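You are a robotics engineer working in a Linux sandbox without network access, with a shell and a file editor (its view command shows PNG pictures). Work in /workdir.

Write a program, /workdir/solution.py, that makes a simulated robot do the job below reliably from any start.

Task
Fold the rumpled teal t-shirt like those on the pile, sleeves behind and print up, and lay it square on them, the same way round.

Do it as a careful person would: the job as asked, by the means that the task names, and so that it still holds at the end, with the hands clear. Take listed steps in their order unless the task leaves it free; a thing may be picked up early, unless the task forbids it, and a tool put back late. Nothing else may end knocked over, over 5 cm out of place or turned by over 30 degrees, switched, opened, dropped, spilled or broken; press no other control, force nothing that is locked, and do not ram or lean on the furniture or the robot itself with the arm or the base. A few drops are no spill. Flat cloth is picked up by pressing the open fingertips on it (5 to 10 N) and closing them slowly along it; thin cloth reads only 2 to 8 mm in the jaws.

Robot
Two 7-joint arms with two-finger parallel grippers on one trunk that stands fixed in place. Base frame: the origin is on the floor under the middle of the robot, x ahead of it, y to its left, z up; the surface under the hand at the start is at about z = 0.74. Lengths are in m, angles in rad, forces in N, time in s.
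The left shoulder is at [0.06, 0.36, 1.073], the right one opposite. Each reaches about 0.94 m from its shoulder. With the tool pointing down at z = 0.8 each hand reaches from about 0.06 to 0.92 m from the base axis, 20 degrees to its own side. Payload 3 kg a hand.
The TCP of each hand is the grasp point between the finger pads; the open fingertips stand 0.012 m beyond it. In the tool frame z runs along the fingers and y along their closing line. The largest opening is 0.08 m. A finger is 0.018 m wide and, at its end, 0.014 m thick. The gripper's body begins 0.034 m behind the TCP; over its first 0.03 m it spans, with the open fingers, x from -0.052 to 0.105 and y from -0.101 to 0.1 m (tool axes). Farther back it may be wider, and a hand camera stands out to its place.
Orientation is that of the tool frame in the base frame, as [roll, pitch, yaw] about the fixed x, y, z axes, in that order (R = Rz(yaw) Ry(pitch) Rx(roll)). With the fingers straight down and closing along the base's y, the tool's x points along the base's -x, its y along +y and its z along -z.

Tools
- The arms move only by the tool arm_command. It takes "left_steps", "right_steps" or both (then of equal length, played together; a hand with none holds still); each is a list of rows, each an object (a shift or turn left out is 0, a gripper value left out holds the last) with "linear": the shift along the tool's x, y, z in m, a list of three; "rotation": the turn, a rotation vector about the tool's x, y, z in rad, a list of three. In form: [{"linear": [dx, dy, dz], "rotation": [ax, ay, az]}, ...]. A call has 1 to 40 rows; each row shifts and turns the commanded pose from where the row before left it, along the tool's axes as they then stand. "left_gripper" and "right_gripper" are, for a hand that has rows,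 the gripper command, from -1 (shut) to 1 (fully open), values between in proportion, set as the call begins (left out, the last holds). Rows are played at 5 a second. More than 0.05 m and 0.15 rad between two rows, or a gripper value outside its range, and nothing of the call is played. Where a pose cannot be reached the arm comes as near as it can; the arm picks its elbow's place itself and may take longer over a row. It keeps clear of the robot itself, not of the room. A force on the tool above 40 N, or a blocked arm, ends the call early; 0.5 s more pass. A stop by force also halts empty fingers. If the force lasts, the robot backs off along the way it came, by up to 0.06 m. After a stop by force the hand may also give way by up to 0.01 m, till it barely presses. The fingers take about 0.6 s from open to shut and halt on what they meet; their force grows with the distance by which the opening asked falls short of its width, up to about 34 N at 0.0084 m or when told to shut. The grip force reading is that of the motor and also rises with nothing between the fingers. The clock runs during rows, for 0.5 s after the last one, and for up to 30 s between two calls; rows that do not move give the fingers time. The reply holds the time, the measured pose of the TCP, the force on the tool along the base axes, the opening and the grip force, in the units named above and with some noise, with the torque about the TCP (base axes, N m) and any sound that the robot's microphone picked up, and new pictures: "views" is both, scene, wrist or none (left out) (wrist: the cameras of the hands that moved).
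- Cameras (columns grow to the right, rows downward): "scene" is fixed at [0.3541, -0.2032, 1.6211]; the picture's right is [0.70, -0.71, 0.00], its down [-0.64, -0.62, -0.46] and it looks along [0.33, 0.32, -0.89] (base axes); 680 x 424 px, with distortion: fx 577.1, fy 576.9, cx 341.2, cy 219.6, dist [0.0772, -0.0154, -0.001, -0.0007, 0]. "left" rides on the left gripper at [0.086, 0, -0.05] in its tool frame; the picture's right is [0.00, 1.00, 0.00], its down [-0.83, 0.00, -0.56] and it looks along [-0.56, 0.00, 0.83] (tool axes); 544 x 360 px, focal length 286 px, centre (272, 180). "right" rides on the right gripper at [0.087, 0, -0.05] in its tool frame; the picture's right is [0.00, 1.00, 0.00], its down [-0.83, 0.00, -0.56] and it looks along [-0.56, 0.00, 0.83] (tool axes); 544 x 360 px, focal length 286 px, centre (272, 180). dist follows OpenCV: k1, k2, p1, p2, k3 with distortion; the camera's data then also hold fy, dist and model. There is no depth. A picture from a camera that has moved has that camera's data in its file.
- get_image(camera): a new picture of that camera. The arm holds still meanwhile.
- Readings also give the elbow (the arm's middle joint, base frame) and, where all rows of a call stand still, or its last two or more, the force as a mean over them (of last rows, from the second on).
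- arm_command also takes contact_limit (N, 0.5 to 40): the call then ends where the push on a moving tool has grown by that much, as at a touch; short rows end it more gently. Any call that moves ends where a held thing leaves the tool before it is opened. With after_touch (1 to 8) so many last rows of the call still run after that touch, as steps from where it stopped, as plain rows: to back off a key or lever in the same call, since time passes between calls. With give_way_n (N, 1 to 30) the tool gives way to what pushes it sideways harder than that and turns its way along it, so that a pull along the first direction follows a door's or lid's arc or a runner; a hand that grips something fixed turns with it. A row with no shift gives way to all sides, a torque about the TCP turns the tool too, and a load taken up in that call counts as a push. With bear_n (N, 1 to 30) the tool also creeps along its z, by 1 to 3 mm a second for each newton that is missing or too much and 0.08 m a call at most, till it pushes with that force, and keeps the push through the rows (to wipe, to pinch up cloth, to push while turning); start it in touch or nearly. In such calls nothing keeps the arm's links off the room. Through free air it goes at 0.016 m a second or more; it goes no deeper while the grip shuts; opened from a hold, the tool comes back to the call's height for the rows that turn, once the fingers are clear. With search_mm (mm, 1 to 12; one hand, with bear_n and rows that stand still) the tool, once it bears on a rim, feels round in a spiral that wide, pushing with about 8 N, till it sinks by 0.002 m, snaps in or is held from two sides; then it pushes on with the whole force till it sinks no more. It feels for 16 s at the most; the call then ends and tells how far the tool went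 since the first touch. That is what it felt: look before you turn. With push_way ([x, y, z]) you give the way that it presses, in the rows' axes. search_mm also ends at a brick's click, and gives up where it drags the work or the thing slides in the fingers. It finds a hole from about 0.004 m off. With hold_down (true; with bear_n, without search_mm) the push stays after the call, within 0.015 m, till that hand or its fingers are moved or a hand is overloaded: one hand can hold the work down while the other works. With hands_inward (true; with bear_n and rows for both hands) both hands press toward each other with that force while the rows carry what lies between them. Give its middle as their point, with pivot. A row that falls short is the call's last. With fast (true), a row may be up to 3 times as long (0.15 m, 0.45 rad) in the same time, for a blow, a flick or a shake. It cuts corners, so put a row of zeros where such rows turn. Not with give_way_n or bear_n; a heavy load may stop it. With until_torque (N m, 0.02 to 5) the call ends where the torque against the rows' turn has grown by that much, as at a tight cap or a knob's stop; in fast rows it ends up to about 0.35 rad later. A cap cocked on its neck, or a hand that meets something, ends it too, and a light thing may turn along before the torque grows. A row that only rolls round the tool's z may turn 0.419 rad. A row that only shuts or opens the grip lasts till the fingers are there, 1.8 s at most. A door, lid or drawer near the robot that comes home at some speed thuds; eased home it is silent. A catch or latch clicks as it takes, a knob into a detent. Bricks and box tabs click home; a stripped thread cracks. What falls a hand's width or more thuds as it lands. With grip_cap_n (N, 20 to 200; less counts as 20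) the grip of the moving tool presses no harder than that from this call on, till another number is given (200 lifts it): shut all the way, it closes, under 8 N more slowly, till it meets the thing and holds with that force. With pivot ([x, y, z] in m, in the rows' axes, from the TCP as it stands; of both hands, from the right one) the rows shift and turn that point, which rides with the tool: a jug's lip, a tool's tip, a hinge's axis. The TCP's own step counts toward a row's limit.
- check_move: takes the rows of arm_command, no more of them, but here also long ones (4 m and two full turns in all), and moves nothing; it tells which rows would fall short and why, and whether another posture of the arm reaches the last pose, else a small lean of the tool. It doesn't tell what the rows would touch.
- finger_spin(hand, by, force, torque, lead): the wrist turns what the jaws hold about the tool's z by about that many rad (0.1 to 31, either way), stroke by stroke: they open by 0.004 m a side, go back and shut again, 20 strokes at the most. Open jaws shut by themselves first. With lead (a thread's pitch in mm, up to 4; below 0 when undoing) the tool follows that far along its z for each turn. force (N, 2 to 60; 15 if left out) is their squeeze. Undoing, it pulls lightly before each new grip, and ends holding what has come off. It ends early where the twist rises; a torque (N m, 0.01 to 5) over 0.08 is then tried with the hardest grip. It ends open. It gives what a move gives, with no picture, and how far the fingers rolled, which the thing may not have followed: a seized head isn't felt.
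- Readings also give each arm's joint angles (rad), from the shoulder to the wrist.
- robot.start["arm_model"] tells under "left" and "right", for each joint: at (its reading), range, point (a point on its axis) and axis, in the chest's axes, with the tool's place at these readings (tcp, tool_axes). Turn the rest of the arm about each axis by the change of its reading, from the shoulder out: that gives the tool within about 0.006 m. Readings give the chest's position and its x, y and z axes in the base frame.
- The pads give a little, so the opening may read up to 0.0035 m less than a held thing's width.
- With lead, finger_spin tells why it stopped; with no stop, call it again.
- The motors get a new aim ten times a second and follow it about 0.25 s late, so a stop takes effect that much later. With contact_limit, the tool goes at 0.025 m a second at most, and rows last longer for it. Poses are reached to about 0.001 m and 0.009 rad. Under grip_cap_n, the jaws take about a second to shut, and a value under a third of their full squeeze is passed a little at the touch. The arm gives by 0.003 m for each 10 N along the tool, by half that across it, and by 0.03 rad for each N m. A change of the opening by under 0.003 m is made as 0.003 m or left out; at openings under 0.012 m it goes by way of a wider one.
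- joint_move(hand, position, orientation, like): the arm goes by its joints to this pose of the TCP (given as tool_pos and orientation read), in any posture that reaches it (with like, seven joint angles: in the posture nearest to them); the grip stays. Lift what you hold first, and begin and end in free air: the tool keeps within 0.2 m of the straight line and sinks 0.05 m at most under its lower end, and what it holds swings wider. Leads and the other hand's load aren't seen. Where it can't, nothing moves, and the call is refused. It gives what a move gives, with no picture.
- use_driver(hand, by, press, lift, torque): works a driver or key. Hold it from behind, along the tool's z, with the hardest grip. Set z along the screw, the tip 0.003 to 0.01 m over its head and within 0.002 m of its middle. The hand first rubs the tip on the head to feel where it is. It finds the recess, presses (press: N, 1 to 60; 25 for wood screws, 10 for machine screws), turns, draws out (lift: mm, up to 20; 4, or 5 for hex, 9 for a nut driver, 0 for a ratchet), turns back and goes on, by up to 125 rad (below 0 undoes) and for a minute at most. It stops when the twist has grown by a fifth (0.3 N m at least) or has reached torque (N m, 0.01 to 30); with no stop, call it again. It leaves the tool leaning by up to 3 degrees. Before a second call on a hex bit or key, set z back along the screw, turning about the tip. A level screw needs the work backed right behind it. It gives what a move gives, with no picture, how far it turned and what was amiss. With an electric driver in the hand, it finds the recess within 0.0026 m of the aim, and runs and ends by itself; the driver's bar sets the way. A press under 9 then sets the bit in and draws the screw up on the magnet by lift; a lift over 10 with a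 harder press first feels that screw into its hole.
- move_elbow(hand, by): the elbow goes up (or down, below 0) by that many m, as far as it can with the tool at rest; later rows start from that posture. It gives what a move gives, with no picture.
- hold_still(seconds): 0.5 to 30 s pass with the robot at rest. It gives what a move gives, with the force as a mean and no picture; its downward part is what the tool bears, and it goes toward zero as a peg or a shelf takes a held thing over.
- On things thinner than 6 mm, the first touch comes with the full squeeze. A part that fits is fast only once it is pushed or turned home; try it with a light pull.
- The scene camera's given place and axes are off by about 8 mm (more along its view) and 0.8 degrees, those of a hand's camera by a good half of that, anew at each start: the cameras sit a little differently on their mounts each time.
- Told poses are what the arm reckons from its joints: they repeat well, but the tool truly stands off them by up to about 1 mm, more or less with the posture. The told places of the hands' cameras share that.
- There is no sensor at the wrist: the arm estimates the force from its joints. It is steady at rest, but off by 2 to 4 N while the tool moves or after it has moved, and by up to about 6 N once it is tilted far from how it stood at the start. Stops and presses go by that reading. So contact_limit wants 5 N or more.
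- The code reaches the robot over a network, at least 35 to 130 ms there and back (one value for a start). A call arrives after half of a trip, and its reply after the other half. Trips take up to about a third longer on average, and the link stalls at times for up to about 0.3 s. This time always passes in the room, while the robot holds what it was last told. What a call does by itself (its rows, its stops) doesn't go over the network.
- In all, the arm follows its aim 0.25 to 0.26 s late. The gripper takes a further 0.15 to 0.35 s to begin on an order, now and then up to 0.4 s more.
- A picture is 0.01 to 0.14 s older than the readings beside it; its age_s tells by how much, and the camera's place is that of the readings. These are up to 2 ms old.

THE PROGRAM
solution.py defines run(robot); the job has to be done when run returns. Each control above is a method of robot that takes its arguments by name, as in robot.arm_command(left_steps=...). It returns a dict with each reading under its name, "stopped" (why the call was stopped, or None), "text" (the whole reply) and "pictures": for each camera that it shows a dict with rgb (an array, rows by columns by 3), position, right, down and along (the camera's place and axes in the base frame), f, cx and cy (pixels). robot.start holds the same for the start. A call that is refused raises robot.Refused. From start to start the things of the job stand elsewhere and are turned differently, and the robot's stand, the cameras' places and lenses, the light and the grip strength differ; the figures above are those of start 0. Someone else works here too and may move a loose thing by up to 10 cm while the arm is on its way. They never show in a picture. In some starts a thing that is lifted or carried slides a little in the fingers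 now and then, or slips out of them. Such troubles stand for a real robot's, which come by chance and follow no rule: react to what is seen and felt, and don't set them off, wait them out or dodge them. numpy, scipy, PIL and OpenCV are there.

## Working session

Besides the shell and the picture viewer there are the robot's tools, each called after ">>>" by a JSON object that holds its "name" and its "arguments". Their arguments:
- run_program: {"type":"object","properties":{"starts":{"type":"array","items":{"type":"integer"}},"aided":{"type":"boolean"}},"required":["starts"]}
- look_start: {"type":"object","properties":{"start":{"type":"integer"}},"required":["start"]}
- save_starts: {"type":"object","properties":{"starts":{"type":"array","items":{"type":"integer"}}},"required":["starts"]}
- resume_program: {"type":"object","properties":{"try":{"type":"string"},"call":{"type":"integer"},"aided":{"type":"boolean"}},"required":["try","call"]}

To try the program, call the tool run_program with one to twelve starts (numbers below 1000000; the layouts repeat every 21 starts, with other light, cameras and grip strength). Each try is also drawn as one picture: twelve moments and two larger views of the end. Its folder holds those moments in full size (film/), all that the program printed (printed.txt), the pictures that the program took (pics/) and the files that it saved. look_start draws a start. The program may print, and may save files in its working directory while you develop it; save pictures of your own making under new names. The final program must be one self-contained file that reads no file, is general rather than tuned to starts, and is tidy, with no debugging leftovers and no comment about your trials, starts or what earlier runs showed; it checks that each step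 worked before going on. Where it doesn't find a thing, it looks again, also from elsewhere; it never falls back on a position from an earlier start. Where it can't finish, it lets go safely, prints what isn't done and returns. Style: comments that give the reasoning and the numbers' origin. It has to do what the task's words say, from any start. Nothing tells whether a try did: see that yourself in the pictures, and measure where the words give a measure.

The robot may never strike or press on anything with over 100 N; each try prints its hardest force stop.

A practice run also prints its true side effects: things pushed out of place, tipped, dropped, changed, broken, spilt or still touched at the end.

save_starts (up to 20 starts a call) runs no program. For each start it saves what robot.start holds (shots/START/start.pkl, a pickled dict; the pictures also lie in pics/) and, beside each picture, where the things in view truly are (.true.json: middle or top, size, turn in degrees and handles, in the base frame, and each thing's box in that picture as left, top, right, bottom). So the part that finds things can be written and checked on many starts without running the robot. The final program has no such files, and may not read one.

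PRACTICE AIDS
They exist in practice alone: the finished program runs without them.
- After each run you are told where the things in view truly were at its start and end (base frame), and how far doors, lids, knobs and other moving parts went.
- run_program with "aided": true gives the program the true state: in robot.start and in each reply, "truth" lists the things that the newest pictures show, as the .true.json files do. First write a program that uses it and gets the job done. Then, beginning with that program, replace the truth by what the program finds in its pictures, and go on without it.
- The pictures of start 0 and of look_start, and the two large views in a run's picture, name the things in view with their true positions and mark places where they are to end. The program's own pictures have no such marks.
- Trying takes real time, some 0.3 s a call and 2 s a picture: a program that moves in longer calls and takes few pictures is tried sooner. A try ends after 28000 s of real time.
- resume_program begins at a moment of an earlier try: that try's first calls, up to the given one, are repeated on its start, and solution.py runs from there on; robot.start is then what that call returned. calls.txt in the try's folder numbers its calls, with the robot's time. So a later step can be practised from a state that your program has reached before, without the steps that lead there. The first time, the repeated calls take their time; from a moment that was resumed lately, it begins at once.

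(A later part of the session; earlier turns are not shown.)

```bash
cd /workdir; cat -n solution.py | sed -n 1,470p
```

```text
     1	"""Fold the rumpled t-shirt like those on the pile and lay it on them."""
     2	import contextlib
     3	import itertools
     4	
     5	import cv2
     6	import numpy as np
     7	from scipy import ndimage
     8	from scipy.optimize import least_squares
     9	from scipy.spatial.transform import Rotation
    10	
    11	HANDS = ("left", "right")
    12	SIDE = {"left": 1, "right": -1}
    13	OTHER = {"left": "right", "right": "left"}
    14	
    15	TABLE = 0.74
    16	PILE_TOP = TABLE + 0.042            # two folded shirts of 21 mm
    17	PILE_SIZE = np.array([0.213, 0.176])  # outline of a folded shirt: length, width
    18	
    19	
    20	class Setback(Exception):
    21	    """A step did not come out as planned."""
    22	
    23	
    24	class Miss(Setback):
    25	    """The fingers got hold of nothing, so the shirt lies as it did."""
    26	
    27	
    28	# ---------------------------------------------------------------- plane geometry
    29	
    30	def wrap(a):
    31	    return (a + np.pi) % (2 * np.pi) - np.pi
    32	
    33	
    34	def unit(v):
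    35	    return np.asarray(v, float) / np.linalg.norm(v)
    36	
    37	
    38	def way(a):
    39	    return np.array([np.cos(a), np.sin(a)])
    40	
    41	
    42	def angle(v):
    43	    return np.arctan2(v[1], v[0])
    44	
    45	
    46	def across(v):
    47	    """v turned a quarter to the left."""
    48	    return np.array([-v[1], v[0]])
    49	
    50	
    51	def at(p, z):
    52	    return np.array([p[0], p[1], z])
    53	
    54	
    55	class Frame:
    56	    """A place in the table's plane with two unit axes, which may be mirrored."""
    57	
    58	    def __init__(self, origin, heading, mirror=1):
    59	        self.origin, self.heading, self.mirror = np.asarray(origin, float), wrap(heading), mirror
    60	        self.along = way(heading)
    61	        self.aside = mirror * across(self.along)
    62	
    63	    def world(self, local):
    64	        return self.origin + np.asarray(local) @ [self.along, self.aside]
    65	
    66	    def local(self, points):
    67	        return (np.asarray(points)[..., :2] - self.origin) @ np.transpose([self.along, self.aside])
    68	
    69	    def beyond(self, points, size):
    70	        """How far points lie outside a rectangle of that size round the origin."""
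    71	        return (np.abs(self.local(points)) - size / 2).max(-1)
    72	
    73	
    74	# ---------------------------------------------------------------- pictures
    75	
    76	# Pictures are redrawn as maps of the table: rows run towards the robot, columns to its right.
    77	CELL = 0.002
    78	MAP_CORNER = np.array([1.2, 0.95])
    79	MAP = MAP_CORNER - CELL * np.stack(np.mgrid[:550, :900], -1)
    80	
    81	
    82	def project(picture, points):
    83	    """Pixels of points in a hand camera's picture."""
    84	    d = np.asarray(points, float) - picture["position"]
    85	    depth = np.maximum(d @ picture["along"], 1e-3)
    86	    return np.stack([picture["cx"] + picture["f"] * (d @ picture["right"]) / depth,
    87	                     picture["cy"] + picture["f"] * (d @ picture["down"]) / depth], -1)
    88	
    89	
    90	def redraw(picture, z, grid=MAP):
    91	    """The picture as a map of the level z, black where the camera does not look."""
    92	    pixels = project(picture, np.dstack([grid, np.full(grid.shape[:2], z)])).astype("f4")
    93	    return cv2.remap(picture["rgb"].astype("f4"), pixels[..., 0], pixels[..., 1], cv2.INTER_LINEAR)
    94	
    95	
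    96	def teal(image):
    97	    """Green against red is 0.3 on the cloth, and 0 or less on table, floor and robot."""
    98	    red, green, _ = cv2.split(cv2.GaussianBlur(image, (0, 0), 0.8))
    99	    return (green - red) / (green + red + 12) > 0.09
   100	
   101	
   102	def clear_of(pile, picture, z, margin):
   103	    """The cells of a map of the level z through which the camera looks past the pile."""
   104	    eye = picture["position"]
   105	    return np.all([pile.beyond(eye[:2] + (MAP - eye[:2]) * (eye[2] - level) / (eye[2] - z), PILE_SIZE) > margin
   106	                   for level in (TABLE, PILE_TOP)], axis=0)
   107	
   108	
   109	def area(mask):
   110	    return mask.sum() * CELL ** 2
   111	
   112	
   113	def regions(mask, least):
   114	    """The connected parts of a mask of at least that area (m²), largest first."""
   115	    labels, count = ndimage.label(mask)
   116	    areas = np.bincount(labels.ravel(), minlength=count + 1)[1:] * CELL ** 2
   117	    return [labels == i + 1 for i in np.argsort(-areas) if areas[i] >= least]
   118	
   119	
   120	def cloth_and_print(image):
   121	    """Masks of all cloth, and of what it encloses that is brighter than itself."""
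   122	    plain = ndimage.binary_opening(teal(image))
   123	    cloth = ndimage.binary_fill_holes(plain)
   124	    red = image[..., 0]
   125	    return cloth, cloth & ~plain & (red > 1.5 * np.median(red[plain]) if plain.any() else False)
   126	
   127	
   128	def edge_distance(mask):
   129	    """A function for the distance of points from the mask's edge, negative inside."""
   130	    field = CELL * (cv2.distanceTransform((~mask).astype("u1"), cv2.DIST_L2, 5)
   131	                    - cv2.distanceTransform(mask.astype("u1"), cv2.DIST_L2, 5))
   132	    return lambda points: ndimage.map_coordinates(
   133	        field, np.moveaxis((MAP_CORNER - points) / CELL, -1, 0), order=1, mode="nearest")
   134	
   135	
   136	def rim(mask):
   137	    """The points along the outline of a mask, in order."""
   138	    contours, _ = cv2.findContours(mask.astype("u1"), cv2.RETR_EXTERNAL, cv2.CHAIN_APPROX_NONE)
   139	    column, row = max(contours, key=len)[:, 0].T
   140	    return MAP[row, column]
   141	
   142	
   143	def trace(corners, step=0.008):
   144	    """Points along a line through these corners."""
   145	    corners = np.asarray(corners, float)
   146	    run = np.r_[0, np.cumsum(np.linalg.norm(np.diff(corners, axis=0), axis=1))]
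   147	    marks = np.linspace(0, run[-1], int(run[-1] / step) + 1)
   148	    return np.stack([np.interp(marks, run, c) for c in corners.T], -1)
   149	
   150	
   151	def settle(distance, outline, frame):
   152	    """Shift and turn a frame till an outline given in it lies on the mask's edge.
   153	
   154	    Returns the new frame and the outline's distances from the edge."""
   155	    middle = outline.mean(0)
   156	
   157	    def moved(x):
   158	        turned = Frame((0, 0), frame.heading + x[2], frame.mirror)
   159	        return Frame(frame.world(middle) + x[:2] - turned.world(middle), turned.heading, frame.mirror)
   160	
   161	    # Misfits over 3 mm count for less and less, so a hidden stretch does not pull.
   162	    fit = least_squares(lambda x: np.r_[distance(moved(x).world(outline)), 0.05 * x[:2], 0.01 * x[2]],
   163	                        np.zeros(3), loss="cauchy", f_scale=0.003, x_scale=[1, 1, 8])
   164	    return moved(fit.x), fit.fun[:-3]
   165	
   166	
   167	# The outline of a folded shirt, from its middle towards the collar and to its side: the
   168	# shoulders slope, the collar's corners stand highest. Its print lies 45 mm below the middle.
   169	FOLDED = trace([(0.097, 0), (0.106, 0.048), (0.088, 0.086), (-0.1, 0.084), (-0.106, 0.07),
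   170	                (-0.106, -0.07), (-0.1, -0.084), (0.088, -0.086), (0.106, -0.048), (0.097, 0)])
   171	PRINT_BELOW = 0.045
   172	
   173	
   174	def print_marks(image):
   175	    """The middles of all prints in a map, each weighted by its brightness."""
   176	    _, ink = cloth_and_print(image)
   177	    marks = []
   178	    for patch in regions(ndimage.binary_dilation(ink, iterations=5), 0.003):
   179	        red = image[..., 0][patch]
   180	        weight = np.maximum(red - np.percentile(red, 25) * 1.25, 0)
   181	        marks.append(weight @ MAP[patch] / weight.sum())
   182	    return marks
   183	
   184	
   185	def find_folded(picture, z):
   186	    """Frames of all folded shirts that show their print, the best fitting first."""
   187	    image = redraw(picture, z)
   188	    distance = edge_distance(cloth_and_print(image)[0])
   189	    found = []
   190	    for mark in print_marks(image):
   191	        guesses = [Frame(mark + PRINT_BELOW * way(a), a) for a in np.arange(0, 2 * np.pi, 0.05)]
   192	        guess = min(guesses, key=lambda f: np.minimum(np.abs(distance(f.world(FOLDED))), 0.02).mean())
   193	        frame, gaps = settle(distance, FOLDED, guess)
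   194	        if np.mean(np.abs(gaps) < 0.008) > 0.6 and gaps.max() < 0.02:
   195	            found.append((np.abs(gaps).mean(), frame))
   196	    return [frame for _, frame in sorted(found, key=lambda f: f[0])]
   197	
   198	
   199	# Half the flat shirt's outline, measured in pictures: from the middle of the hem towards
   200	# the collar, and towards one side.
   201	LENGTH, HALF_WIDTH = 0.44, 0.154
   202	COLLAR_CORNER, SLEEVE_TIP = np.array([LENGTH, 0.048]), np.array([0.335, 0.25])
   203	NECK = trace([(0.433, -0.035), (0.427, -0.017), (0.427, 0.017), COLLAR_CORNER, (0.431, 0.062), (0.408, 0.125)], 0.005)
   204	FLANK = trace([(0.397, 0.155), SLEEVE_TIP, (0.258, 0.198), (0.272, 0.16), (0, HALF_WIDTH)])
   205	
   206	
   207	def find_neck(mask, mirrors):
   208	    """Where the flat shirt's collar and far shoulder best fit the mask's edge. Returns frame and misfit.
   209	
   210	    The frame's mirror is -1 with the collar to the left, and 1 with it to the right."""
   211	    distance, places = edge_distance(mask), rim(mask)[::2, None]
   212	
   213	    def misfit(frame, shifts=0):
   214	        # Other cloth may hide an edge, but no edge can lie on the bare table.
   215	        gaps = [distance(shifts + frame.world(part[::2])) for part in (NECK, FLANK)]
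   216	        neck, flank = (np.where(gap > 0, gap, np.minimum(-gap, 0.012)).mean(-1) for gap in gaps)
   217	        return neck + 0.15 * flank  # sleeve and flank swing about, so they count for less
   218	
   219	    fits = []
   220	    for mirror, turn in itertools.product(mirrors, np.arange(-1.2, 1.2, 0.1)):
   221	        turned = Frame((0, 0), turn - mirror * np.pi / 2, mirror)
   222	        shifts = places - turned.world(COLLAR_CORNER)
   223	        fits.append(settle(distance, NECK, Frame(shifts[misfit(turned, shifts).argmin(), 0], turned.heading, mirror))[0])
   224	    frame = min(fits, key=misfit)
   225	    return frame, misfit(frame)
   226	
   227	
   228	def is_sleeve(mask, corner):
   229	    """Whether the outline has a dent, the armpit, close to a corner. Beside hem corners it is straight within 8 mm."""
   230	    hull = cv2.convexHull(MAP[mask & (np.linalg.norm(MAP - corner, axis=-1) < 0.13)].astype("f4"))[:, 0]
   231	    return edge_distance(mask)(trace([*hull, hull[0]])).max() > 0.0085
   232	
   233	
   234	def tip(points, direction, inset=0.016):
   235	    """Where to pinch the corner of the cloth that stands out farthest in a direction."""
   236	    reach = points @ direction
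   237	    end = points[reach > reach.max() - 0.004]
   238	    end = end[np.linalg.norm(end - end.mean(0), axis=1).argmin()]
   239	    near = points[np.linalg.norm(points - end, axis=1) < 0.04]
   240	    return end + inset * unit(near.mean(0) - end)
   241	
   242	
   243	def hem_corner(mask, neck):
   244	    """Where to pinch the hem corner on the side of that shoulder."""
   245	    return tip(MAP[mask], unit(neck.aside - 1.2 * neck.along))
   246	
   247	
   248	def near_edge(mask):
   249	    """A frame along the mask's near edge, from right to left, and how far that edge bulges."""
   250	    columns = np.flatnonzero(mask.any(0))[35:-25]  # without the sloping shoulder and the hem
   251	    x, y = MAP[len(mask) - 1 - mask[::-1, columns].argmax(0), columns].T
   252	    line = np.polyfit(y, x, 1)
   253	    start = y.min() - 25 * CELL
   254	    return Frame((np.polyval(line, start), start), angle((line[0], 1)), -1), np.abs(np.polyval(line, y) - x).max()
   255	
   256	
   257	def rectangle(mask):
   258	    """Frame, size and filled share of the rectangle round a mask; the frame points about to the right."""
   259	    outline = rim(mask)
   260	    turned = min((Frame((0, 0), turn - np.pi / 2) for turn in np.arange(-0.5, 0.5, 0.01)),
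   261	                 key=lambda frame: np.ptp(frame.local(outline), axis=0).prod())
   262	    local = turned.local(outline)
   263	    size = np.ptp(local, axis=0) + CELL
   264	    middle = turned.world((local.min(0) + local.max(0)) / 2)
   265	    return Frame(middle, turned.heading), size, area(mask) / size.prod()
   266	
   267	
   268	def end_corners(mask, frame, inset):
   269	    """Where the hands pinch the two corners of the end that the frame points at."""
   270	    along, aside = frame.local(MAP[mask]).T
   271	    grips = {}
   272	    for hand, side in SIDE.items():
   273	        out = (side * aside[along > along.max() - 0.04]).max() - 0.016
   274	        grips[hand] = frame.world((along[np.abs(side * aside - out) < 0.008].max() - inset, side * out))
   275	    return grips
   276	
   277	
   278	def close_up(picture, frame, z, reach):
   279	    """The picture round a folded shirt's print, in steps of 1 mm along its frame's axes."""
   280	    steps = np.arange(-reach, reach, 0.001)
   281	    points = frame.world(np.stack(np.meshgrid(steps - PRINT_BELOW, steps, indexing="ij"), -1))
   282	    return cv2.GaussianBlur(redraw(picture, z, points), (0, 0), 1.5)
   283	
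   284	
   285	def find_print(picture, pile, z, pattern):
   286	    """The frame of the shirt on the pile as told by its print, and how well that matches the pattern (1 at best)."""
   287	    fits = []
   288	    for turn in np.arange(-0.5, 0.5, 0.02):
   289	        frame = Frame(pile.origin, pile.heading + turn)
   290	        match = cv2.matchTemplate(close_up(picture, frame, z, 0.11)[..., 0], pattern[..., 0], cv2.TM_CCOEFF_NORMED)
   291	        shift = np.unravel_index(match.argmax(), match.shape) - np.array(match.shape) // 2
   292	        fits.append((Frame(frame.world(0.001 * shift), frame.heading), match.max()))
   293	    return max(fits, key=lambda fit: fit[1])
   294	
   295	
   296	def has_pleat(picture, shirt, z):
   297	    """Whether a thin dark line runs across the shirt for 15 mm or more, between its fold and its collar."""
   298	    red, green, _ = cv2.split(close_up(picture, shirt, z, 0.08)[36:-20])
   299	    plain = ndimage.binary_erosion(red < 1.25 * np.median(red), iterations=8)  # neither print nor table
   300	    # A pleat is 8 % darker than the cloth on either side of it; grain and shading stay under 3 %.
   301	    dark = ndimage.gaussian_filter(green, (5, 2)) + 10 > 1.046 * (ndimage.gaussian_filter(green, (0, 2)) + 10)
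   302	    return (plain & dark).any(0).sum() >= 15
   303	
   304	
   305	def untidiness(picture, pile, pattern):
   306	    """The worst fault of the shirt on the pile, as a share of what is allowed."""
   307	    z = PILE_TOP + 0.012
   308	    top = next((part for part in regions(cloth_and_print(redraw(picture, z))[0], 0.004)
   309	                if pile.beyond(MAP[part], PILE_SIZE).min() < -0.05), None)
   310	    shirt, match = find_print(picture, pile, z, pattern)
   311	    if top is None or match < 0.85:  # the whole print matches with 0.95
   312	        return np.inf
   313	    edge = rim(top)
   314	    outline = pile.local(edge)
   315	    size, middle = np.ptp(outline, axis=0), (outline.min(0) + outline.max(0)) / 2
   316	    along, aside = (outline - middle).T
   317	    sticks_out = max(out.max() - np.median(out[(out > 0) & (np.abs(other) < straight)])
   318	                     for out, other, straight in ((aside, along, 0.085), (-aside, along, 0.085), (-along, aside, 0.06)))
   319	    # Above the print, the collar's corners stand out farthest, about 0.1 m apart.
   320	    above, beside = shirt.local(edge).T
   321	    above[np.abs(beside) > 0.075] = -1
   322	    first = aside[above.argmax()]
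   323	    second = aside[np.where(np.abs(np.abs(aside - first) - 0.1) < 0.02, above, -1).argmax()]
   324	    faults = [
   325	        # Size and edges may be 25 mm off, and the pile's rounded sides reach 6 mm beyond its outline from above.
   326	        (size - PILE_SIZE).max() / 0.034, pile.beyond(edge, PILE_SIZE).max() / 0.027, sticks_out / 0.015,
   327	        # Square: a shirt of the pile fills 0.92 of its rectangle, one with a slanting side under 0.84.
   328	        (1 - area(top) / size.prod()) / 0.16, abs(wrap(shirt.heading - pile.heading)) / np.radians(10),
   329	        # Collar and print lie in the middle, and the top is smooth.
   330	        abs(first + second) / 2 / 0.025, np.abs(pile.local(shirt.origin) - middle).max() / 0.025,
   331	        1.25 * has_pleat(picture, shirt, z)]
   332	    return max(faults)
   333	# ---------------------------------------------------------------- the arms' geometry
   334	#
   335	# A pose is [x, y, z, heading, lean x, lean y]. The heading points from the hand's camera to
   336	# its fingers, and the jaws close across it; the lean tips the fingers that way from straight
   337	# down. The functions here take whole arrays of poses.
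   338	
   339	def shoulder(hand):
   340	    return np.array([0.06, 0.36 * SIDE[hand], 1.073])
   341	
   342	
   343	def tool_axes(poses):
   344	    poses = np.asarray(poses, float)
   345	    none = np.zeros(poses.shape[:-1])
   346	    lean = Rotation.from_rotvec(np.stack([poses[..., 5], -poses[..., 4], none], -1))
   347	    spin = Rotation.from_rotvec(np.stack([none, none, poses[..., 3]], -1))
   348	    return (lean * spin).as_matrix() @ np.diag([-1.0, 1.0, -1.0])
   349	
   350	
   351	def usual(hand, heading):
   352	    """The same heading within the wrist's range, whose middle points 0.8 rad inwards."""
   353	    return wrap(heading + 0.8 * SIDE[hand]) - 0.8 * SIDE[hand]
   354	
   355	
   356	def dot(a, b):
   357	    return (a * b).sum(-1, keepdims=True)
   358	
   359	
   360	SPARE = 0.009  # overreach keeps 19 mm from the outstretched arm's length; at need half of that is used
   361	
   362	
   363	def overreach(hand, poses):
   364	    """By about how many metres poses are out of reach; negative within it."""
   365	    poses = np.asarray(poses, float)
   366	    axes = tool_axes(poses)
   367	    # The wrist lies 0.207 m behind the TCP and 0.088 m off the tool's axis (arm model).
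   368	    back = shoulder(hand) - (poses[..., :3] - 0.207 * axes[..., 2])
   369	    along = dot(back, axes[..., 2])[..., 0]
   370	    too_far = np.hypot(along, np.sqrt(dot(back, back)[..., 0] - along ** 2) - 0.088) - 0.70
   371	    out = poses[..., :2] - shoulder(hand)[:2]
   372	    radius = np.linalg.norm(out, axis=-1)
   373	    # The last joint turns the heading 1.8 rad outwards and 3.35 rad inwards from straight out.
   374	    outwards = SIDE[hand] * (poses[..., 3] - np.arctan2(out[..., 1], out[..., 0]))
   375	    twisted = 0.1 * np.maximum(outwards - 1.8, -3.35 - outwards)
   376	    # Close to the shoulder the elbow cannot fold enough to point the fingers outwards.
   377	    lean = dot(axes[..., :2, 2], out)[..., 0] / radius
   378	    cramped = 0.2 * (lean - 1.3 * (radius - 0.25) - 1.2 * np.maximum(0, poses[..., 2] - 0.9))
   379	    return np.max([too_far, twisted, cramped], axis=0)
   380	
   381	
   382	# The lowest corners of the gripper's body and camera, in the tool's axes.
   383	UNDERSIDE = np.array([(x, s * y, -0.034) for x, y in ((0.105, 0.025), (0.03, 0.1), (-0.03, 0.1), (-0.052, 0.04))
   384	                      for s in (1, -1)])
   385	
   386	
   387	def in_base(places, axes, points):
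   388	    return places[..., None, :3] + np.einsum("...ij,nj->...ni", axes, points)
   389	
   390	
   391	def tip_height(lean):
   392	    """How far the fingertips (12 mm beyond the TCP, 18 mm wide) reach below the TCP."""
   393	    return 0.012 * np.cos(lean) + 0.009 * np.abs(np.sin(lean))
   394	
   395	
   396	# Balls that cover gripper, camera and flange: place in the tool's axes, and radius.
   397	HAND_BALLS = np.array([*((0, y, -0.07, 0.036) for y in np.linspace(-0.07, 0.07, 5)), (0.08, 0, -0.06, 0.032),
   398	                       (0, 0, -0.13, 0.055), (0, 0, -0.17, 0.047), (0, 0, -0.21, 0.047), (0, 0, -0.25, 0.045)])
   399	# Balls that cover the forearm, which bends round the wrist on its inner side: distance from
   400	# the wrist towards the elbow and towards that side, and radius.
   401	FOREARM_BALLS = np.array([(0, 0, 0.052), (0, 0.04, 0.052), (0, 0.08, 0.052), (0.05, 0.08, 0.035), (0.1, 0.08, 0.035),
   402	                          (0.15, 0.08, 0.035), (0.21, 0, 0.06), (0.26, 0, 0.06), (0.31, 0, 0.06)])
   403	BALL_RADII = np.r_[HAND_BALLS[:, 3], FOREARM_BALLS[:, 2]].astype("f4")
   404	
   405	
   406	class Linkage:
   407	    """One arm's joints, from the robot's arm model. Each method takes a whole array of postures."""
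   408	
   409	    def __init__(self, hand, start):
   410	        model = start["arm_model"][hand]
   411	        self.side, self.rest, self.range = SIDE[hand], np.array(model["at"]), np.array(model["range"])
   412	        self.points = np.array(model["point"] + [model["tcp"]]) + start["chest position"]
   413	        self.axes, self.tool = np.array(model["axis"]), np.transpose(model["tool_axes"])
   414	
   415	    def frames(self, joints):
   416	        """The points on the joints' axes and the TCP, the joints' axes, and the tool's axes."""
   417	        turned = np.tile(np.eye(3), (len(joints), 1, 1))
   418	        points, axes = [np.tile(self.points[0], (len(joints), 1))], []
   419	        for axis, link, change in zip(self.axes, np.diff(self.points, axis=0), (joints - self.rest).T):
   420	            turned = turned @ Rotation.from_rotvec(np.outer(change, axis)).as_matrix()
   421	            axes.append(turned @ axis)
   422	            points.append(points[-1] + turned @ link)
   423	        return np.stack(points, 1), np.stack(axes, 1), turned @ self.tool
   424	
   425	    def follow(self, joints, start, goals):
   426	        """The postures after going straight to each goal pose, with the least joint motion, as the arm does."""
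   427	        joints = np.tile(joints, (len(goals), 1))
   428	        steps = int(np.abs((goals - start) / [0.06, 0.06, 0.06, 0.3, 0.2, 0.2]).max()) + 1
   429	        for share in np.minimum(np.arange(1, steps + 3) / steps, 1):
   430	            poses = start + share * (goals - start)
   431	            points, axes, tool = self.frames(joints)
   432	            turn = Rotation.from_matrix(tool_axes(poses) @ tool.swapaxes(1, 2)).as_rotvec()
   433	            error = np.c_[poses[:, :3] - points[:, 7], turn]
   434	            effect = np.dstack([np.cross(axes, points[:, 7:] - points[:, :7]), axes])
   435	            damped = effect.swapaxes(1, 2) @ effect + 3e-4 * np.eye(6)
   436	            joints += (effect @ np.linalg.solve(damped, error[..., None]))[..., 0]
   437	        return joints
   438	
   439	    def room(self, joints):
   440	        """How far the joint nearest to its end is from it."""
   441	        return np.minimum(joints - self.range[:, 0], self.range[:, 1] - joints).min(1)
   442	
   443	    def balls(self, joints):
   444	        points, axes, tool = self.frames(joints)
   445	        offsets = FOREARM_BALLS[:, :1] * axes[:, 4:5] - FOREARM_BALLS[:, 1:2] * axes[:, 5:6]
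   446	        forearm = points[:, 4:5] + self.side * offsets
   447	        return np.concatenate([in_base(points[:, 7], tool, HAND_BALLS[:, :3]), forearm], 1).astype("f4")
   448	
   449	
   450	def arm_gaps(left, right):
   451	    """The gap between the arms for each pair out of two arrays of their balls. The robot stops at about 0.01."""
   452	    squares = dot(left, left)[:, :, None] + dot(right, right)[..., 0] - 2 * np.tensordot(left, right, (2, 2))
   453	    return (np.sqrt(np.abs(squares)) - BALL_RADII[:, None, None] - BALL_RADII).min((1, 3))
   454	
   455	
   456	# ---------------------------------------------------------------- driving the arms
   457	
   458	LEANS = [(0, 0)] + [r * way(a) for r in np.arange(0.15, 1.1, 0.15) for a in np.arange(12) * np.pi / 6]
   459	EITHER_WAY = (0, np.pi)
   460	
   461	
   462	class Arms:
   463	    """Both arms with their jaws and cameras."""
   464	
   465	    def __init__(self, robot):
   466	        self.robot, self.reading = robot, robot.start
   467	        self.links = {hand: Linkage(hand, robot.start) for hand in HANDS}
   468	        self.aim = {}        # commanded places of hands that rest on something
   469	        self.holding = set()
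   470	        self.pile = None     # its frame, with the heading towards the collar
```

```bash
cd /workdir; cat -n solution.py | sed -n 470,880p
```

```text
   470	        self.pile = None     # its frame, with the heading towards the collar
   471	        self.edge = 0        # x of the table's near edge
   472	        self.mount_error = {hand: np.zeros(6) for hand in HANDS}
   473	
   474	    def place(self, hand):
   475	        return np.array(self.reading[hand + "_tool_pos"], float)
   476	
   477	    def axes(self, hand):
   478	        return Rotation.from_euler("xyz", self.reading[hand + "_orientation"]).as_matrix()
   479	
   480	    def pose(self, hand):
   481	        axes = self.axes(hand)
   482	        lean = axes[:2, 2] / np.sinc(np.arccos(np.clip(-axes[2, 2], -1, 1)) / np.pi)
   483	        upright = Rotation.from_rotvec([-lean[1], lean[0], 0]).apply(axes[:, 1])
   484	        return np.r_[self.place(hand), usual(hand, angle(upright) - np.pi / 2), lean]
   485	
   486	    def shifted(self, hand, by):
   487	        return self.pose(hand) + np.r_[by, 0, 0, 0]
   488	
   489	    def joints(self, hand):
   490	        return np.array(self.reading[hand + "_joint angles"], float)
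   491	
   492	    def gaps(self, poses):
   493	        """The gap between the arms for each pair out of {hand: array of poses}, reached from where they are."""
   494	        return arm_gaps(*(link.balls(link.follow(self.joints(hand), self.pose(hand), poses[hand]))
   495	                          for hand, link in self.links.items()))
   496	
   497	    # -- choosing how to hold the hands
   498	
   499	    def options(self, hand, point, heading, swing=0.4, flips=None):
   500	        """The best poses at a point, with headings up to swing from the one wished, their costs and faults.
   501	
   502	        With flips, the turns that may be added, they are poses for a pinch: the point is on
   503	        the surface, and the hand leans only so that both fingertips stay level."""
   504	        turns = np.linspace(-swing, swing, 2 * int(np.ceil(swing / 0.2)) + 1)
   505	        if flips:
   506	            rows = [(*(point[:2] - 0.006 * np.sin(lean) * way(h)), point[2] + tip_height(lean) + 0.0005,
   507	                     h, *(lean * way(h)), abs(turn))
   508	                    for turn, flip, lean in itertools.product(turns, flips, np.arange(-0.6, 0.51, 0.1))
   509	                    for h in [usual(hand, heading + turn + flip)]]
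   510	        else:
   511	            rows = [(*point, heading + turn, *lean, abs(turn)) for turn in turns for lean in LEANS]
   512	        poses, turned = np.array(rows)[:, :6], np.array(rows)[:, 6]
   513	        corners = in_base(poses, tool_axes(poses), UNDERSIDE)
   514	        floor = np.where(corners[..., 0] > self.edge - 0.015, TABLE + 0.012, 0)
   515	        if self.pile:
   516	            floor[self.pile.beyond(corners, PILE_SIZE) < 0.025] = PILE_TOP + 0.003
   517	        faults = np.maximum(overreach(hand, poses), 0) + np.maximum((floor - corners[..., 2]).max(1), 0)
   518	        # A centimetre of fault outweighs any lean, turn or twist of the wrist.
   519	        costs = (100 * faults + 0.3 * turned + 0.3 * np.linalg.norm(poses[:, 4:], axis=1)
   520	                 + 0.03 * np.abs(poses[:, 3] + 0.8 * SIDE[hand]))
   521	        best = np.argsort(costs)[:120]
   522	        return poses[best], costs[best], faults[best]
   523	
   524	    def reaches(self, wishes, swing=0.4, flips=None, spare=0):
   525	        """Whether each hand of {hand: (point, heading)} can get there, the other arm apart."""
   526	        return all(self.options(hand, *wish, swing, flips)[2][0] <= spare for hand, wish in wishes.items())
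   527	
   528	    def plan(self, stages, swing=0.4, flips=None):
   529	        """Poses for a list of {hand: (point, heading)}, and by how much the worst falls short.
   530	
   531	        The arms' joints are followed along the way, to keep them off their ends and the arms apart."""
   532	        joints, last = {hand: self.joints(hand) for hand in HANDS}, {hand: self.pose(hand) for hand in HANDS}
   533	        path, worst = [], 0
   534	        for wishes in stages:
   535	            poses, costs, faults, postures = {}, {}, {}, {}
   536	            for hand, link in self.links.items():
   537	                if hand not in wishes:
   538	                    poses[hand], costs[hand], faults[hand] = last[hand][None], np.zeros(1), np.zeros(1)
   539	                else:
   540	                    poses[hand], costs[hand], faults[hand] = self.options(hand, *wishes[hand], swing, flips)
   541	                postures[hand] = link.follow(joints[hand], last[hand], poses[hand])
   542	                costs[hand] = (costs[hand] + 4 * np.maximum(0.15 - link.room(postures[hand]), 0)
   543	                               + 0.2 * np.linalg.norm(poses[hand][:, 4:] - last[hand][4:], axis=1) * (not flips))
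   544	            gaps = arm_gaps(*(link.balls(postures[hand]) for hand, link in self.links.items()))
   545	            crowding = 25 * np.maximum(0.05 - gaps, 0) + 100 * np.maximum(0.02 - gaps, 0)
   546	            total = crowding + np.add.outer(costs["left"], costs["right"])
   547	            pair = np.unravel_index(total.argmin(), total.shape)
   548	            for hand, i in zip(HANDS, pair):
   549	                joints[hand], last[hand] = postures[hand][i], poses[hand][i]
   550	                worst = max(worst, faults[hand][i], 0.015 - gaps[pair])
   551	            path.append({hand: last[hand] for hand in wishes})
   552	        return path, worst
   553	
   554	    def carry(self, stages, swing=0.4, step=0.045):
   555	        """Move through a list of {hand: (point, heading)}."""
   556	        self.move(self.plan(stages, swing)[0], step)
   557	
   558	    def turned(self, points, turn=0):
   559	        """{hand: point} with each hand's present heading plus turn."""
   560	        return {hand: (point, self.pose(hand)[3] + turn) for hand, point in points.items()}
   561	
   562	    # -- moving
   563	
   564	    def command(self, **arguments):
   565	        self.reading = self.robot.arm_command(**arguments)
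   566	        for hand in list(self.holding):
   567	            if self.reading[hand + "_width"] < 0.0007:  # empty jaws read 0, cloth 2 mm or more
   568	                self.holding.discard(hand)
   569	                raise Setback(f"the cloth slipped from the {hand} hand")
   570	        return self.reading["stopped"]
   571	
   572	    def move(self, stages, step=0.045, jaws=None, **limits):
   573	        """Go straight from each {hand: pose} to the next. Returns True if a limit ended it.
   574	
   575	        jaws is the opening to set, one for all hands that move or {hand: opening}."""
   576	        hands = [hand for hand in HANDS if any(hand in stage for stage in stages)]
   577	        now = {hand: np.r_[self.aim.pop(hand, self.place(hand)), self.pose(hand)[3:]] for hand in hands}
   578	        axes = {hand: self.axes(hand) for hand in hands}
   579	        rows = {hand: [] for hand in hands}
   580	        for stage in stages:
   581	            change = {hand: stage.get(hand, now[hand]) - now[hand] for hand in hands}
   582	            count = int(max(max(np.linalg.norm(c[:3]) / step, np.linalg.norm(c[3:]) / 0.125)
   583	                            for c in change.values())) + 1
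   584	            for hand, _ in itertools.product(hands, range(count)):
   585	                now[hand] = now[hand] + change[hand] / count
   586	                turn = Rotation.from_matrix(axes[hand].T @ tool_axes(now[hand])).as_rotvec()
   587	                turn /= max(1, np.linalg.norm(turn) / 0.148)
   588	                rows[hand].append({"linear": (axes[hand].T @ change[hand][:3] / count).tolist(),
   589	                                   "rotation": turn.tolist()})
   590	                axes[hand] = axes[hand] @ Rotation.from_rotvec(turn).as_matrix()
   591	        for first in range(0, len(rows[hands[0]]), 40):
   592	            arguments = {hand + "_steps": rows[hand][first:first + 40] for hand in hands}
   593	            if jaws is not None:
   594	                arguments.update({hand + "_gripper": (jaws[hand] if isinstance(jaws, dict) else jaws) / 0.04 - 1
   595	                                  for hand in hands})
   596	            stopped = self.command(**arguments, **limits)
   597	            if stopped and limits:
   598	                return True
   599	            if stopped:
   600	                raise Setback(stopped)
   601	        return False
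   602	
   603	    def set_elbow(self, hand, outwards=0.0):
   604	        """Swing the elbow straight up, or about that many rad outwards, with the hand in free air.
   605	
   606	        Left to themselves the elbows wander, till the forearms meet or a shoulder joint is at its end."""
   607	        like = self.joints(hand)
   608	        bearing = -SIDE[hand] * angle(self.place(hand) - shoulder(hand))
   609	        like[[0, 1, 2, 4]] = np.array([bearing, 0.3, 0, 0]) + outwards * np.array([-1, 0.5, 1.6, -0.8])
   610	        if np.abs(like - self.joints(hand))[[0, 2]].max() > 0.35:
   611	            # If it is refused, the moves that follow are planned for the posture that the arm has.
   612	            with contextlib.suppress(self.robot.Refused):
   613	                self.reading = self.robot.joint_move(hand=hand, position=self.place(hand).tolist(), like=like.tolist(),
   614	                                                     orientation=list(self.reading[hand + "_orientation"]))
   615	
   616	    def set_jaws(self, hands, opening):
   617	        # Rows that barely move, since a row that stands still waits for the slowly closing jaws.
   618	        arguments = {}
   619	        for hand in hands:
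   620	            arguments[hand + "_steps"] = [{"linear": [0.0002 * sign, 0, 0]} for sign in (1, -1)]
   621	            arguments[hand + "_gripper"] = opening / 0.04 - 1
   622	        self.command(**arguments)
   623	
   624	    def pinch(self, wishes, swing=0.4, opening=0.03, clear=0.07, flips=EITHER_WAY, least=0.001):
   625	        """Press the open fingertips on the cloth at {hand: (point, heading)} and close them.
   626	
   627	        It is a miss unless all jaws then read more than least."""
   628	        (poses,), fault = self.plan([{hand: (at(p, TABLE) if len(p) == 2 else p, heading)
   629	                                      for hand, (p, heading) in wishes.items()}], swing, flips)
   630	        if fault > 0.012:
   631	            raise Miss("the cloth is out of reach")
   632	        # The steps shrink towards the table, as the arm overshoots a sudden stop. The cloth's
   633	        # own thickness then gives the 5 to 10 N of pressure.
   634	        self.move([{hand: pose + [0, 0, above, 0, 0, 0] for hand, pose in poses.items()}
   635	                   for above in (clear, 0.022, 0.009, 0.003, 0)], jaws=opening)
   636	        if max(np.linalg.norm(self.place(hand) - pose[:3]) for hand, pose in poses.items()) > 0.025:
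   637	            raise Miss("a hand did not get to the cloth")
   638	        self.aim.update({hand: pose[:3] for hand, pose in poses.items()})
   639	        self.set_jaws(poses, 0.013)  # gather the cloth first, then squeeze it
   640	        self.set_jaws(poses, 0)
   641	        # Jaws that met a thick bunch halt with under 10 N; shut anew, they press with over 20 N.
   642	        weak = [hand for hand in poses if self.reading[hand + "_finger_force"] < 15]
   643	        if weak:
   644	            self.set_jaws(weak, max(self.reading[hand + "_width"] for hand in weak) + 0.003)
   645	            self.set_jaws(weak, 0)
   646	        caught = {hand for hand in poses if self.reading[hand + "_width"] > least}
   647	        self.holding |= caught
   648	        if caught != set(poses):
   649	            raise Miss("the fingers missed the cloth")
   650	
   651	    def stretch(self, direction, by):
   652	        """Move the hands apart along a direction, gently. Returns the pull between them in N."""
   653	        self.move([{hand: self.shifted(hand, at(SIDE[hand] * by / 2 * direction, 0)) for hand in HANDS}],
   654	                  step=0.005, contact_limit=8)
   655	        return np.subtract(self.reading["right_wrist_force"], self.reading["left_wrist_force"])[:2] @ direction / 2
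   656	
   657	    def release(self, hands, opening=0.03, rise=0.07):
   658	        hands = list(hands)
   659	        self.holding -= set(hands)
   660	        self.set_jaws(hands, opening)
   661	        self.move([{hand: self.shifted(hand, [0, 0, rise]) for hand in hands}])
   662	
   663	    def brush_off(self, direction):
   664	        """Let go at the end of a fold, and brush on over the cloth.
   665	
   666	        Its edge is doubled back in the jaws. The rear finger strokes it out, while the hand
   667	        tips so that the front finger clears what lies ahead."""
   668	        self.holding.clear()
   669	        self.set_jaws(HANDS, 0.055)
   670	        self.move([{hand: self.pose(hand) + np.r_[0.05 * direction, up, 0, 0.2 * direction] for hand in HANDS}
   671	                   for up in (0.005, 0.07)], step=0.02)
   672	
   673	    # -- cameras
   674	
   675	    def raw_picture(self, hand):
   676	        return self.robot.get_image(camera=hand)["pictures"][hand]
   677	
   678	    def picture(self, hand):
   679	        return remounted(self.raw_picture(hand), self.mount_error[hand])
   680	
   681	
   682	def remounted(picture, error):
   683	    """The picture with its camera shifted and turned by error, given in the camera's axes."""
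   684	    axes = np.transpose([picture["right"], picture["down"], picture["along"]])
   685	    right, down, along = (axes @ Rotation.from_rotvec(error[3:]).as_matrix()).T
   686	    return {**picture, "position": picture["position"] + axes @ error[:3],
   687	            "right": right, "down": down, "along": along}
   688	
   689	
   690	def camera_pose(target, heading, lean, distance, off_centre=(0, 0)):
   691	    """The pose from which a hand's camera sees the target that far off its axis (tangents)."""
   692	    pose = np.r_[0, 0, 0, heading, lean * way(heading)]
   693	    right, down = off_centre
   694	    ray = unit([-0.56 - 0.83 * down, right, 0.83 - 0.56 * down])  # the camera's axes in the tool's
   695	    pose[:3] = target - tool_axes(pose) @ ([0.086, 0, -0.05] + distance * ray)
   696	    return pose
   697	
   698	
   699	def parked(hand):
   700	    return np.array([0.42, 0.56 * SIDE[hand], 1.06, -0.5 * SIDE[hand], 0, 0])
   701	
   702	
   703	# ---------------------------------------------------------------- the job
   704	#
   705	# The shirt is folded on the "bench": the table along its near edge in front of the robot. It
   706	# lies there across the robot's view with its collar to the left, so that the left hand always
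   707	# takes the farther of two grips and the arms never cross.
   708	
   709	# The folds' distances from the shirt's middle line. Together they are 8 mm narrower than the pile,
   710	# as they open when the shirt is lifted; the near one, which lies inside, opens the most.
   711	NEAR_FOLD, FAR_FOLD = 0.078, 0.09
   712	WIDTH = NEAR_FOLD + FAR_FOLD
   713	LOW = TABLE + 0.024          # height of a hand that lets go of cloth just above the table
   714	INWARDS = {hand: -SIDE[hand] * np.pi / 2 for hand in HANDS}
   715	TIME_ALLOWED = 2200          # s: six times what the job takes when nothing goes wrong
   716	REFOLD_UNTIL = 1300          # s: a fresh start later than this might not get finished
   717	ALL_WAYS = np.arange(0, 2 * np.pi, np.pi / 12)
   718	
   719	
   720	class Job:
   721	    def __init__(self, robot):
   722	        self.arms = Arms(robot)
   723	        self.bench = None    # middle of the line along which the shirt's near fold is laid
   724	        self.home = None     # where the pile belongs
   725	        self.pattern = None  # the print, as it shows on the pile
   726	        self.stage = "heap"  # how the last step should have left the shirt
   727	        self.turns = 0       # turn-overs since it was last shaken out
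   728	        self.misses = 0      # pinches in a row that came up empty
   729	        self.picks = 0       # corners picked from heaps
   730	        self.refolds = 0     # times it was taken off the pile for not being neat
   731	        self.last_pick = None  # how it was last taken up to be shaken out again
   732	
   733	    # -- looking
   734	
   735	    def viewpoint(self, hand, target, distance):
   736	        """The reachable pose that looks most nearly straight down on a target."""
   737	        poses = np.array([camera_pose(at(target, TABLE), heading * SIDE[hand], lean, distance)
   738	                          for heading in (0, -0.4, -0.8, -1.2) for lean in (-0.45, -0.3, -0.15, 0, 0.15)])
   739	        return poses[np.maximum(overreach(hand, poses), -0.005).argmin()]
   740	
   741	    def survey(self):
   742	        """Find the pile and the table's edge, and learn how the cameras sit."""
   743	        arms = self.arms
   744	        for x, y in ((0.46, 0.27), (0.55, 0.2), (0.42, 0.45)):
   745	            arms.move([{hand: np.array([x, y * SIDE[hand], 1.28, 0, -0.35, 0]) for hand in HANDS}], jaws=0.08)
   746	            pictures = [arms.picture(hand) for hand in HANDS]
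   747	            piles = [pile for picture in pictures[::-1] for pile in find_folded(picture, PILE_TOP - 0.005)]
   748	            if piles:
   749	                break
   750	        else:
   751	            raise Setback("no pile of folded shirts is in sight")
   752	        arms.pile = piles[0]
   753	        for hand in HANDS:
   754	            self.calibrate(hand)
   755	        self.find_pile()
   756	        self.home = arms.pile
   757	        self.pattern = close_up(arms.picture("right"), arms.pile, PILE_TOP - 0.005, 0.055)
   758	        left = remounted(pictures[0], arms.mount_error["left"])
   759	        # The floor is less than half as bright as the table; where cloth lies, there is table.
   760	        band = redraw(left, TABLE)[:, np.abs(MAP[0, :, 1] - y) < 0.25]
   761	        bare, xs = ~teal(band), MAP[:, 0, 0]
   762	        dark = bare & (band[..., 0] < 0.5 * np.median(band[bare & (np.abs(xs - 0.7) < 0.1)[:, None], 0]))
   763	        arms.edge = xs[(xs < 0.62) & (dark.mean(1) > 0.6)].max()
   764	        self.choose_bench()
   765	
   766	    def calibrate(self, hand):
   767	        """Find a camera's error on its mount from the pile's print, seen in six different ways.
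   768	
   769	        Uncorrected it puts things up to 2 cm off, more than a pinch at an edge allows."""
   770	        arms = self.arms
   771	        mark = at(arms.pile.world((-PRINT_BELOW, 0)), PILE_TOP - 0.005)
   772	        outwards = angle(mark - shoulder(hand))
   773	        arms.move([{OTHER[hand]: parked(OTHER[hand])}])
   774	        pictures, pixels = [], []
   775	        for turn, right, down, wish in ((-0.9, 0.55, -0.3, 0.35), (-0.5, -0.55, 0.05, 0.5), (0, 0, 0.3, 0.6),
   776	                                        (0.7, -0.55, -0.3, 0.3), (1.5, 0.55, 0.05, 0.55), (2.6, 0, -0.35, 0.45)):
   777	            ways = sorted(itertools.product(np.arange(0.25, 0.7, 0.05), (-0.45, -0.2, 0, 0.2, 0.4)),
   778	                          key=lambda w: abs(w[0] - wish) + 0.1 * abs(w[1]))
   779	            poses = np.array([camera_pose(mark, outwards - SIDE[hand] * turn, lean, distance,
   780	                                          (right * SIDE[hand], down)) for distance, lean in ways])
   781	            free = ((overreach(hand, poses) < -0.005) & (poses[:, 2] > 0.93) & (poses[:, 0] > 0.36)
   782	                    & (arms.gaps({hand: poses, OTHER[hand]: parked(OTHER[hand])[None]}).ravel() > 0.07))
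   783	            if not free.any():
   784	                continue
   785	            arms.move([{hand: poses[free.argmax()]}])
   786	            picture = arms.raw_picture(hand)
   787	            marks = [m for m in print_marks(redraw(picture, mark[2])) if np.linalg.norm(m - mark[:2]) < 0.05]
   788	            if marks:
   789	                pictures.append(picture)
   790	                pixels.append(project(picture, at(marks[0], mark[2])))
   791	
   792	        def misfit(x):
   793	            seen = [project(remounted(p, x[:6]), mark + x[6:]) - pixel for p, pixel in zip(pictures, pixels)]
   794	            # Pixels are good to 0.5; the mounts to 4 mm and 0.4 degrees along each axis.
   795	            return np.r_[np.ravel(seen) / 0.5, x / np.repeat([0.004, 0.007, 0.05], 3)]
   796	
   797	        fit = least_squares(misfit, np.zeros(9), loss="soft_l1", f_scale=2, x_scale=0.005)
   798	        arms.mount_error[hand] = fit.x[:6]
   799	
   800	    def choose_bench(self):
   801	        """Work as near as the arms can fold, and as far from the pile as the right hand reaches."""
   802	        x = max(self.arms.edge + 0.035, shoulder("left")[0] + 0.37)
   803	        farthest = shoulder("right")[1] + np.sqrt(0.835 ** 2 - (x - shoulder("right")[0]) ** 2)
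   804	        self.bench = np.array([x, min(farthest - LENGTH / 2 - 0.01, 0.14)])
   805	
   806	    def sight_pile(self, top):
   807	        """Update the pile's place from the right camera. Returns whether it was found."""
   808	        arms = self.arms
   809	        for pile in find_folded(arms.picture("right"), top - 0.005):
   810	            if np.linalg.norm(pile.origin - arms.pile.origin) < 0.13:
   811	                arms.pile = pile
   812	                return True
   813	        return False
   814	
   815	    def view_pile(self):
   816	        self.arms.move([{"left": parked("left"), "right": self.viewpoint("right", self.arms.pile.origin, 0.42)}],
   817	                       jaws=0.08)
   818	
   819	    def find_pile(self, top=PILE_TOP):
   820	        self.view_pile()
   821	        return self.sight_pile(top)
   822	
   823	    def shirt_in(self, picture, z=TABLE + 0.003):
   824	        """Masks of the shirt and of its print, without the pile; None if it does not show."""
   825	        cloth, ink = cloth_and_print(redraw(picture, z))
   826	        cloth &= clear_of(self.arms.pile, picture, z, 0.016)
   827	        found = regions(ndimage.binary_opening(cloth, iterations=2), 0.004)
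   828	        return (found[0], found[0] & ink) if found else None
   829	
   830	    def look(self, z=TABLE + 0.003):
   831	        """With the hands clear, look at the pile again and at the shirt, if need be from elsewhere."""
   832	        arms = self.arms
   833	        for aside in (0, 0.3, -0.25):
   834	            views = {"left": self.viewpoint("left", self.bench + [0.16, aside], 0.54),
   835	                     "right": self.viewpoint("right", arms.pile.origin - [0, 0.1], 0.42)}
   836	            if arms.gaps({hand: view[None] for hand, view in views.items()}) < 0.05:
   837	                views["right"] = parked("right")
   838	            arms.move([views], jaws=0.08)
   839	            for hand in HANDS:
   840	                arms.set_elbow(hand)
   841	            before = arms.pile.origin
   842	            if self.sight_pile(PILE_TOP) and np.linalg.norm(arms.pile.origin - before) > 0.03:
   843	                # Someone else has moved the pile; it then belongs where they put it.
   844	                self.home = Frame(self.home.origin + arms.pile.origin - before, self.home.heading)
   845	            seen = self.shirt_in(arms.picture("left"), z)
   846	            if seen:
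   847	                return seen
   848	        return None
   849	
   850	    # -- spreading the shirt out
   851	
   852	    def pinch_corner(self, mask, directions, preferred):
   853	        """Pinch the slimmest corner that stands out in one of the directions. Returns the hand, or None."""
   854	        arms, points, choices = self.arms, MAP[mask], []
   855	        for a in directions:
   856	            point = tip(points, way(a), 0.018 + 0.007 * self.misses)
   857	            if point[0] < arms.edge + 0.015 or arms.pile.beyond(point, PILE_SIZE) < 0.05:
   858	                continue
   859	            bulk = np.sum(np.linalg.norm(points - point, axis=1) < 0.04) * CELL ** 2
   860	            choices += [(bulk + 0.002 * (hand != preferred), hand, point, a) for hand in HANDS
   861	                        if arms.reaches({hand: (at(point, TABLE), a)}, 0.8, EITHER_WAY, SPARE * (hand == preferred))]
   862	        if not choices:
   863	            return None
   864	        choices.sort(key=lambda choice: choice[0])
   865	        _, hand, point, a = choices[0]
   866	        if self.stage == "heap":  # another corner for each new heap, lest the same thing happen again
   867	            _, hand, point, a = choices[2 * (self.picks % 4) % len(choices)]
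   868	            self.picks += 1
   869	        self.pinch_alone(hand, point, a)
   870	        return hand
   871	
   872	    def pinch_alone(self, hand, point, heading):
   873	        self.arms.move([{OTHER[hand]: parked(OTHER[hand])}])
   874	        # Jaws this wide straddle a corner and take both layers; from on top they take only the upper one.
   875	        self.arms.pinch({hand: (point, heading)}, swing=0.8, opening=0.055, clear=0.1)
   876	
   877	    def pinch_lowest(self, holder):
   878	        """Let the shirt hang from one hand, trail it out, and pinch its far end with the other."""
   879	        arms, free, side = self.arms, OTHER[holder], SIDE[holder]
   880	        # It hangs 0.55 m long at most; the hand ends far enough off to drag its end straight.
```

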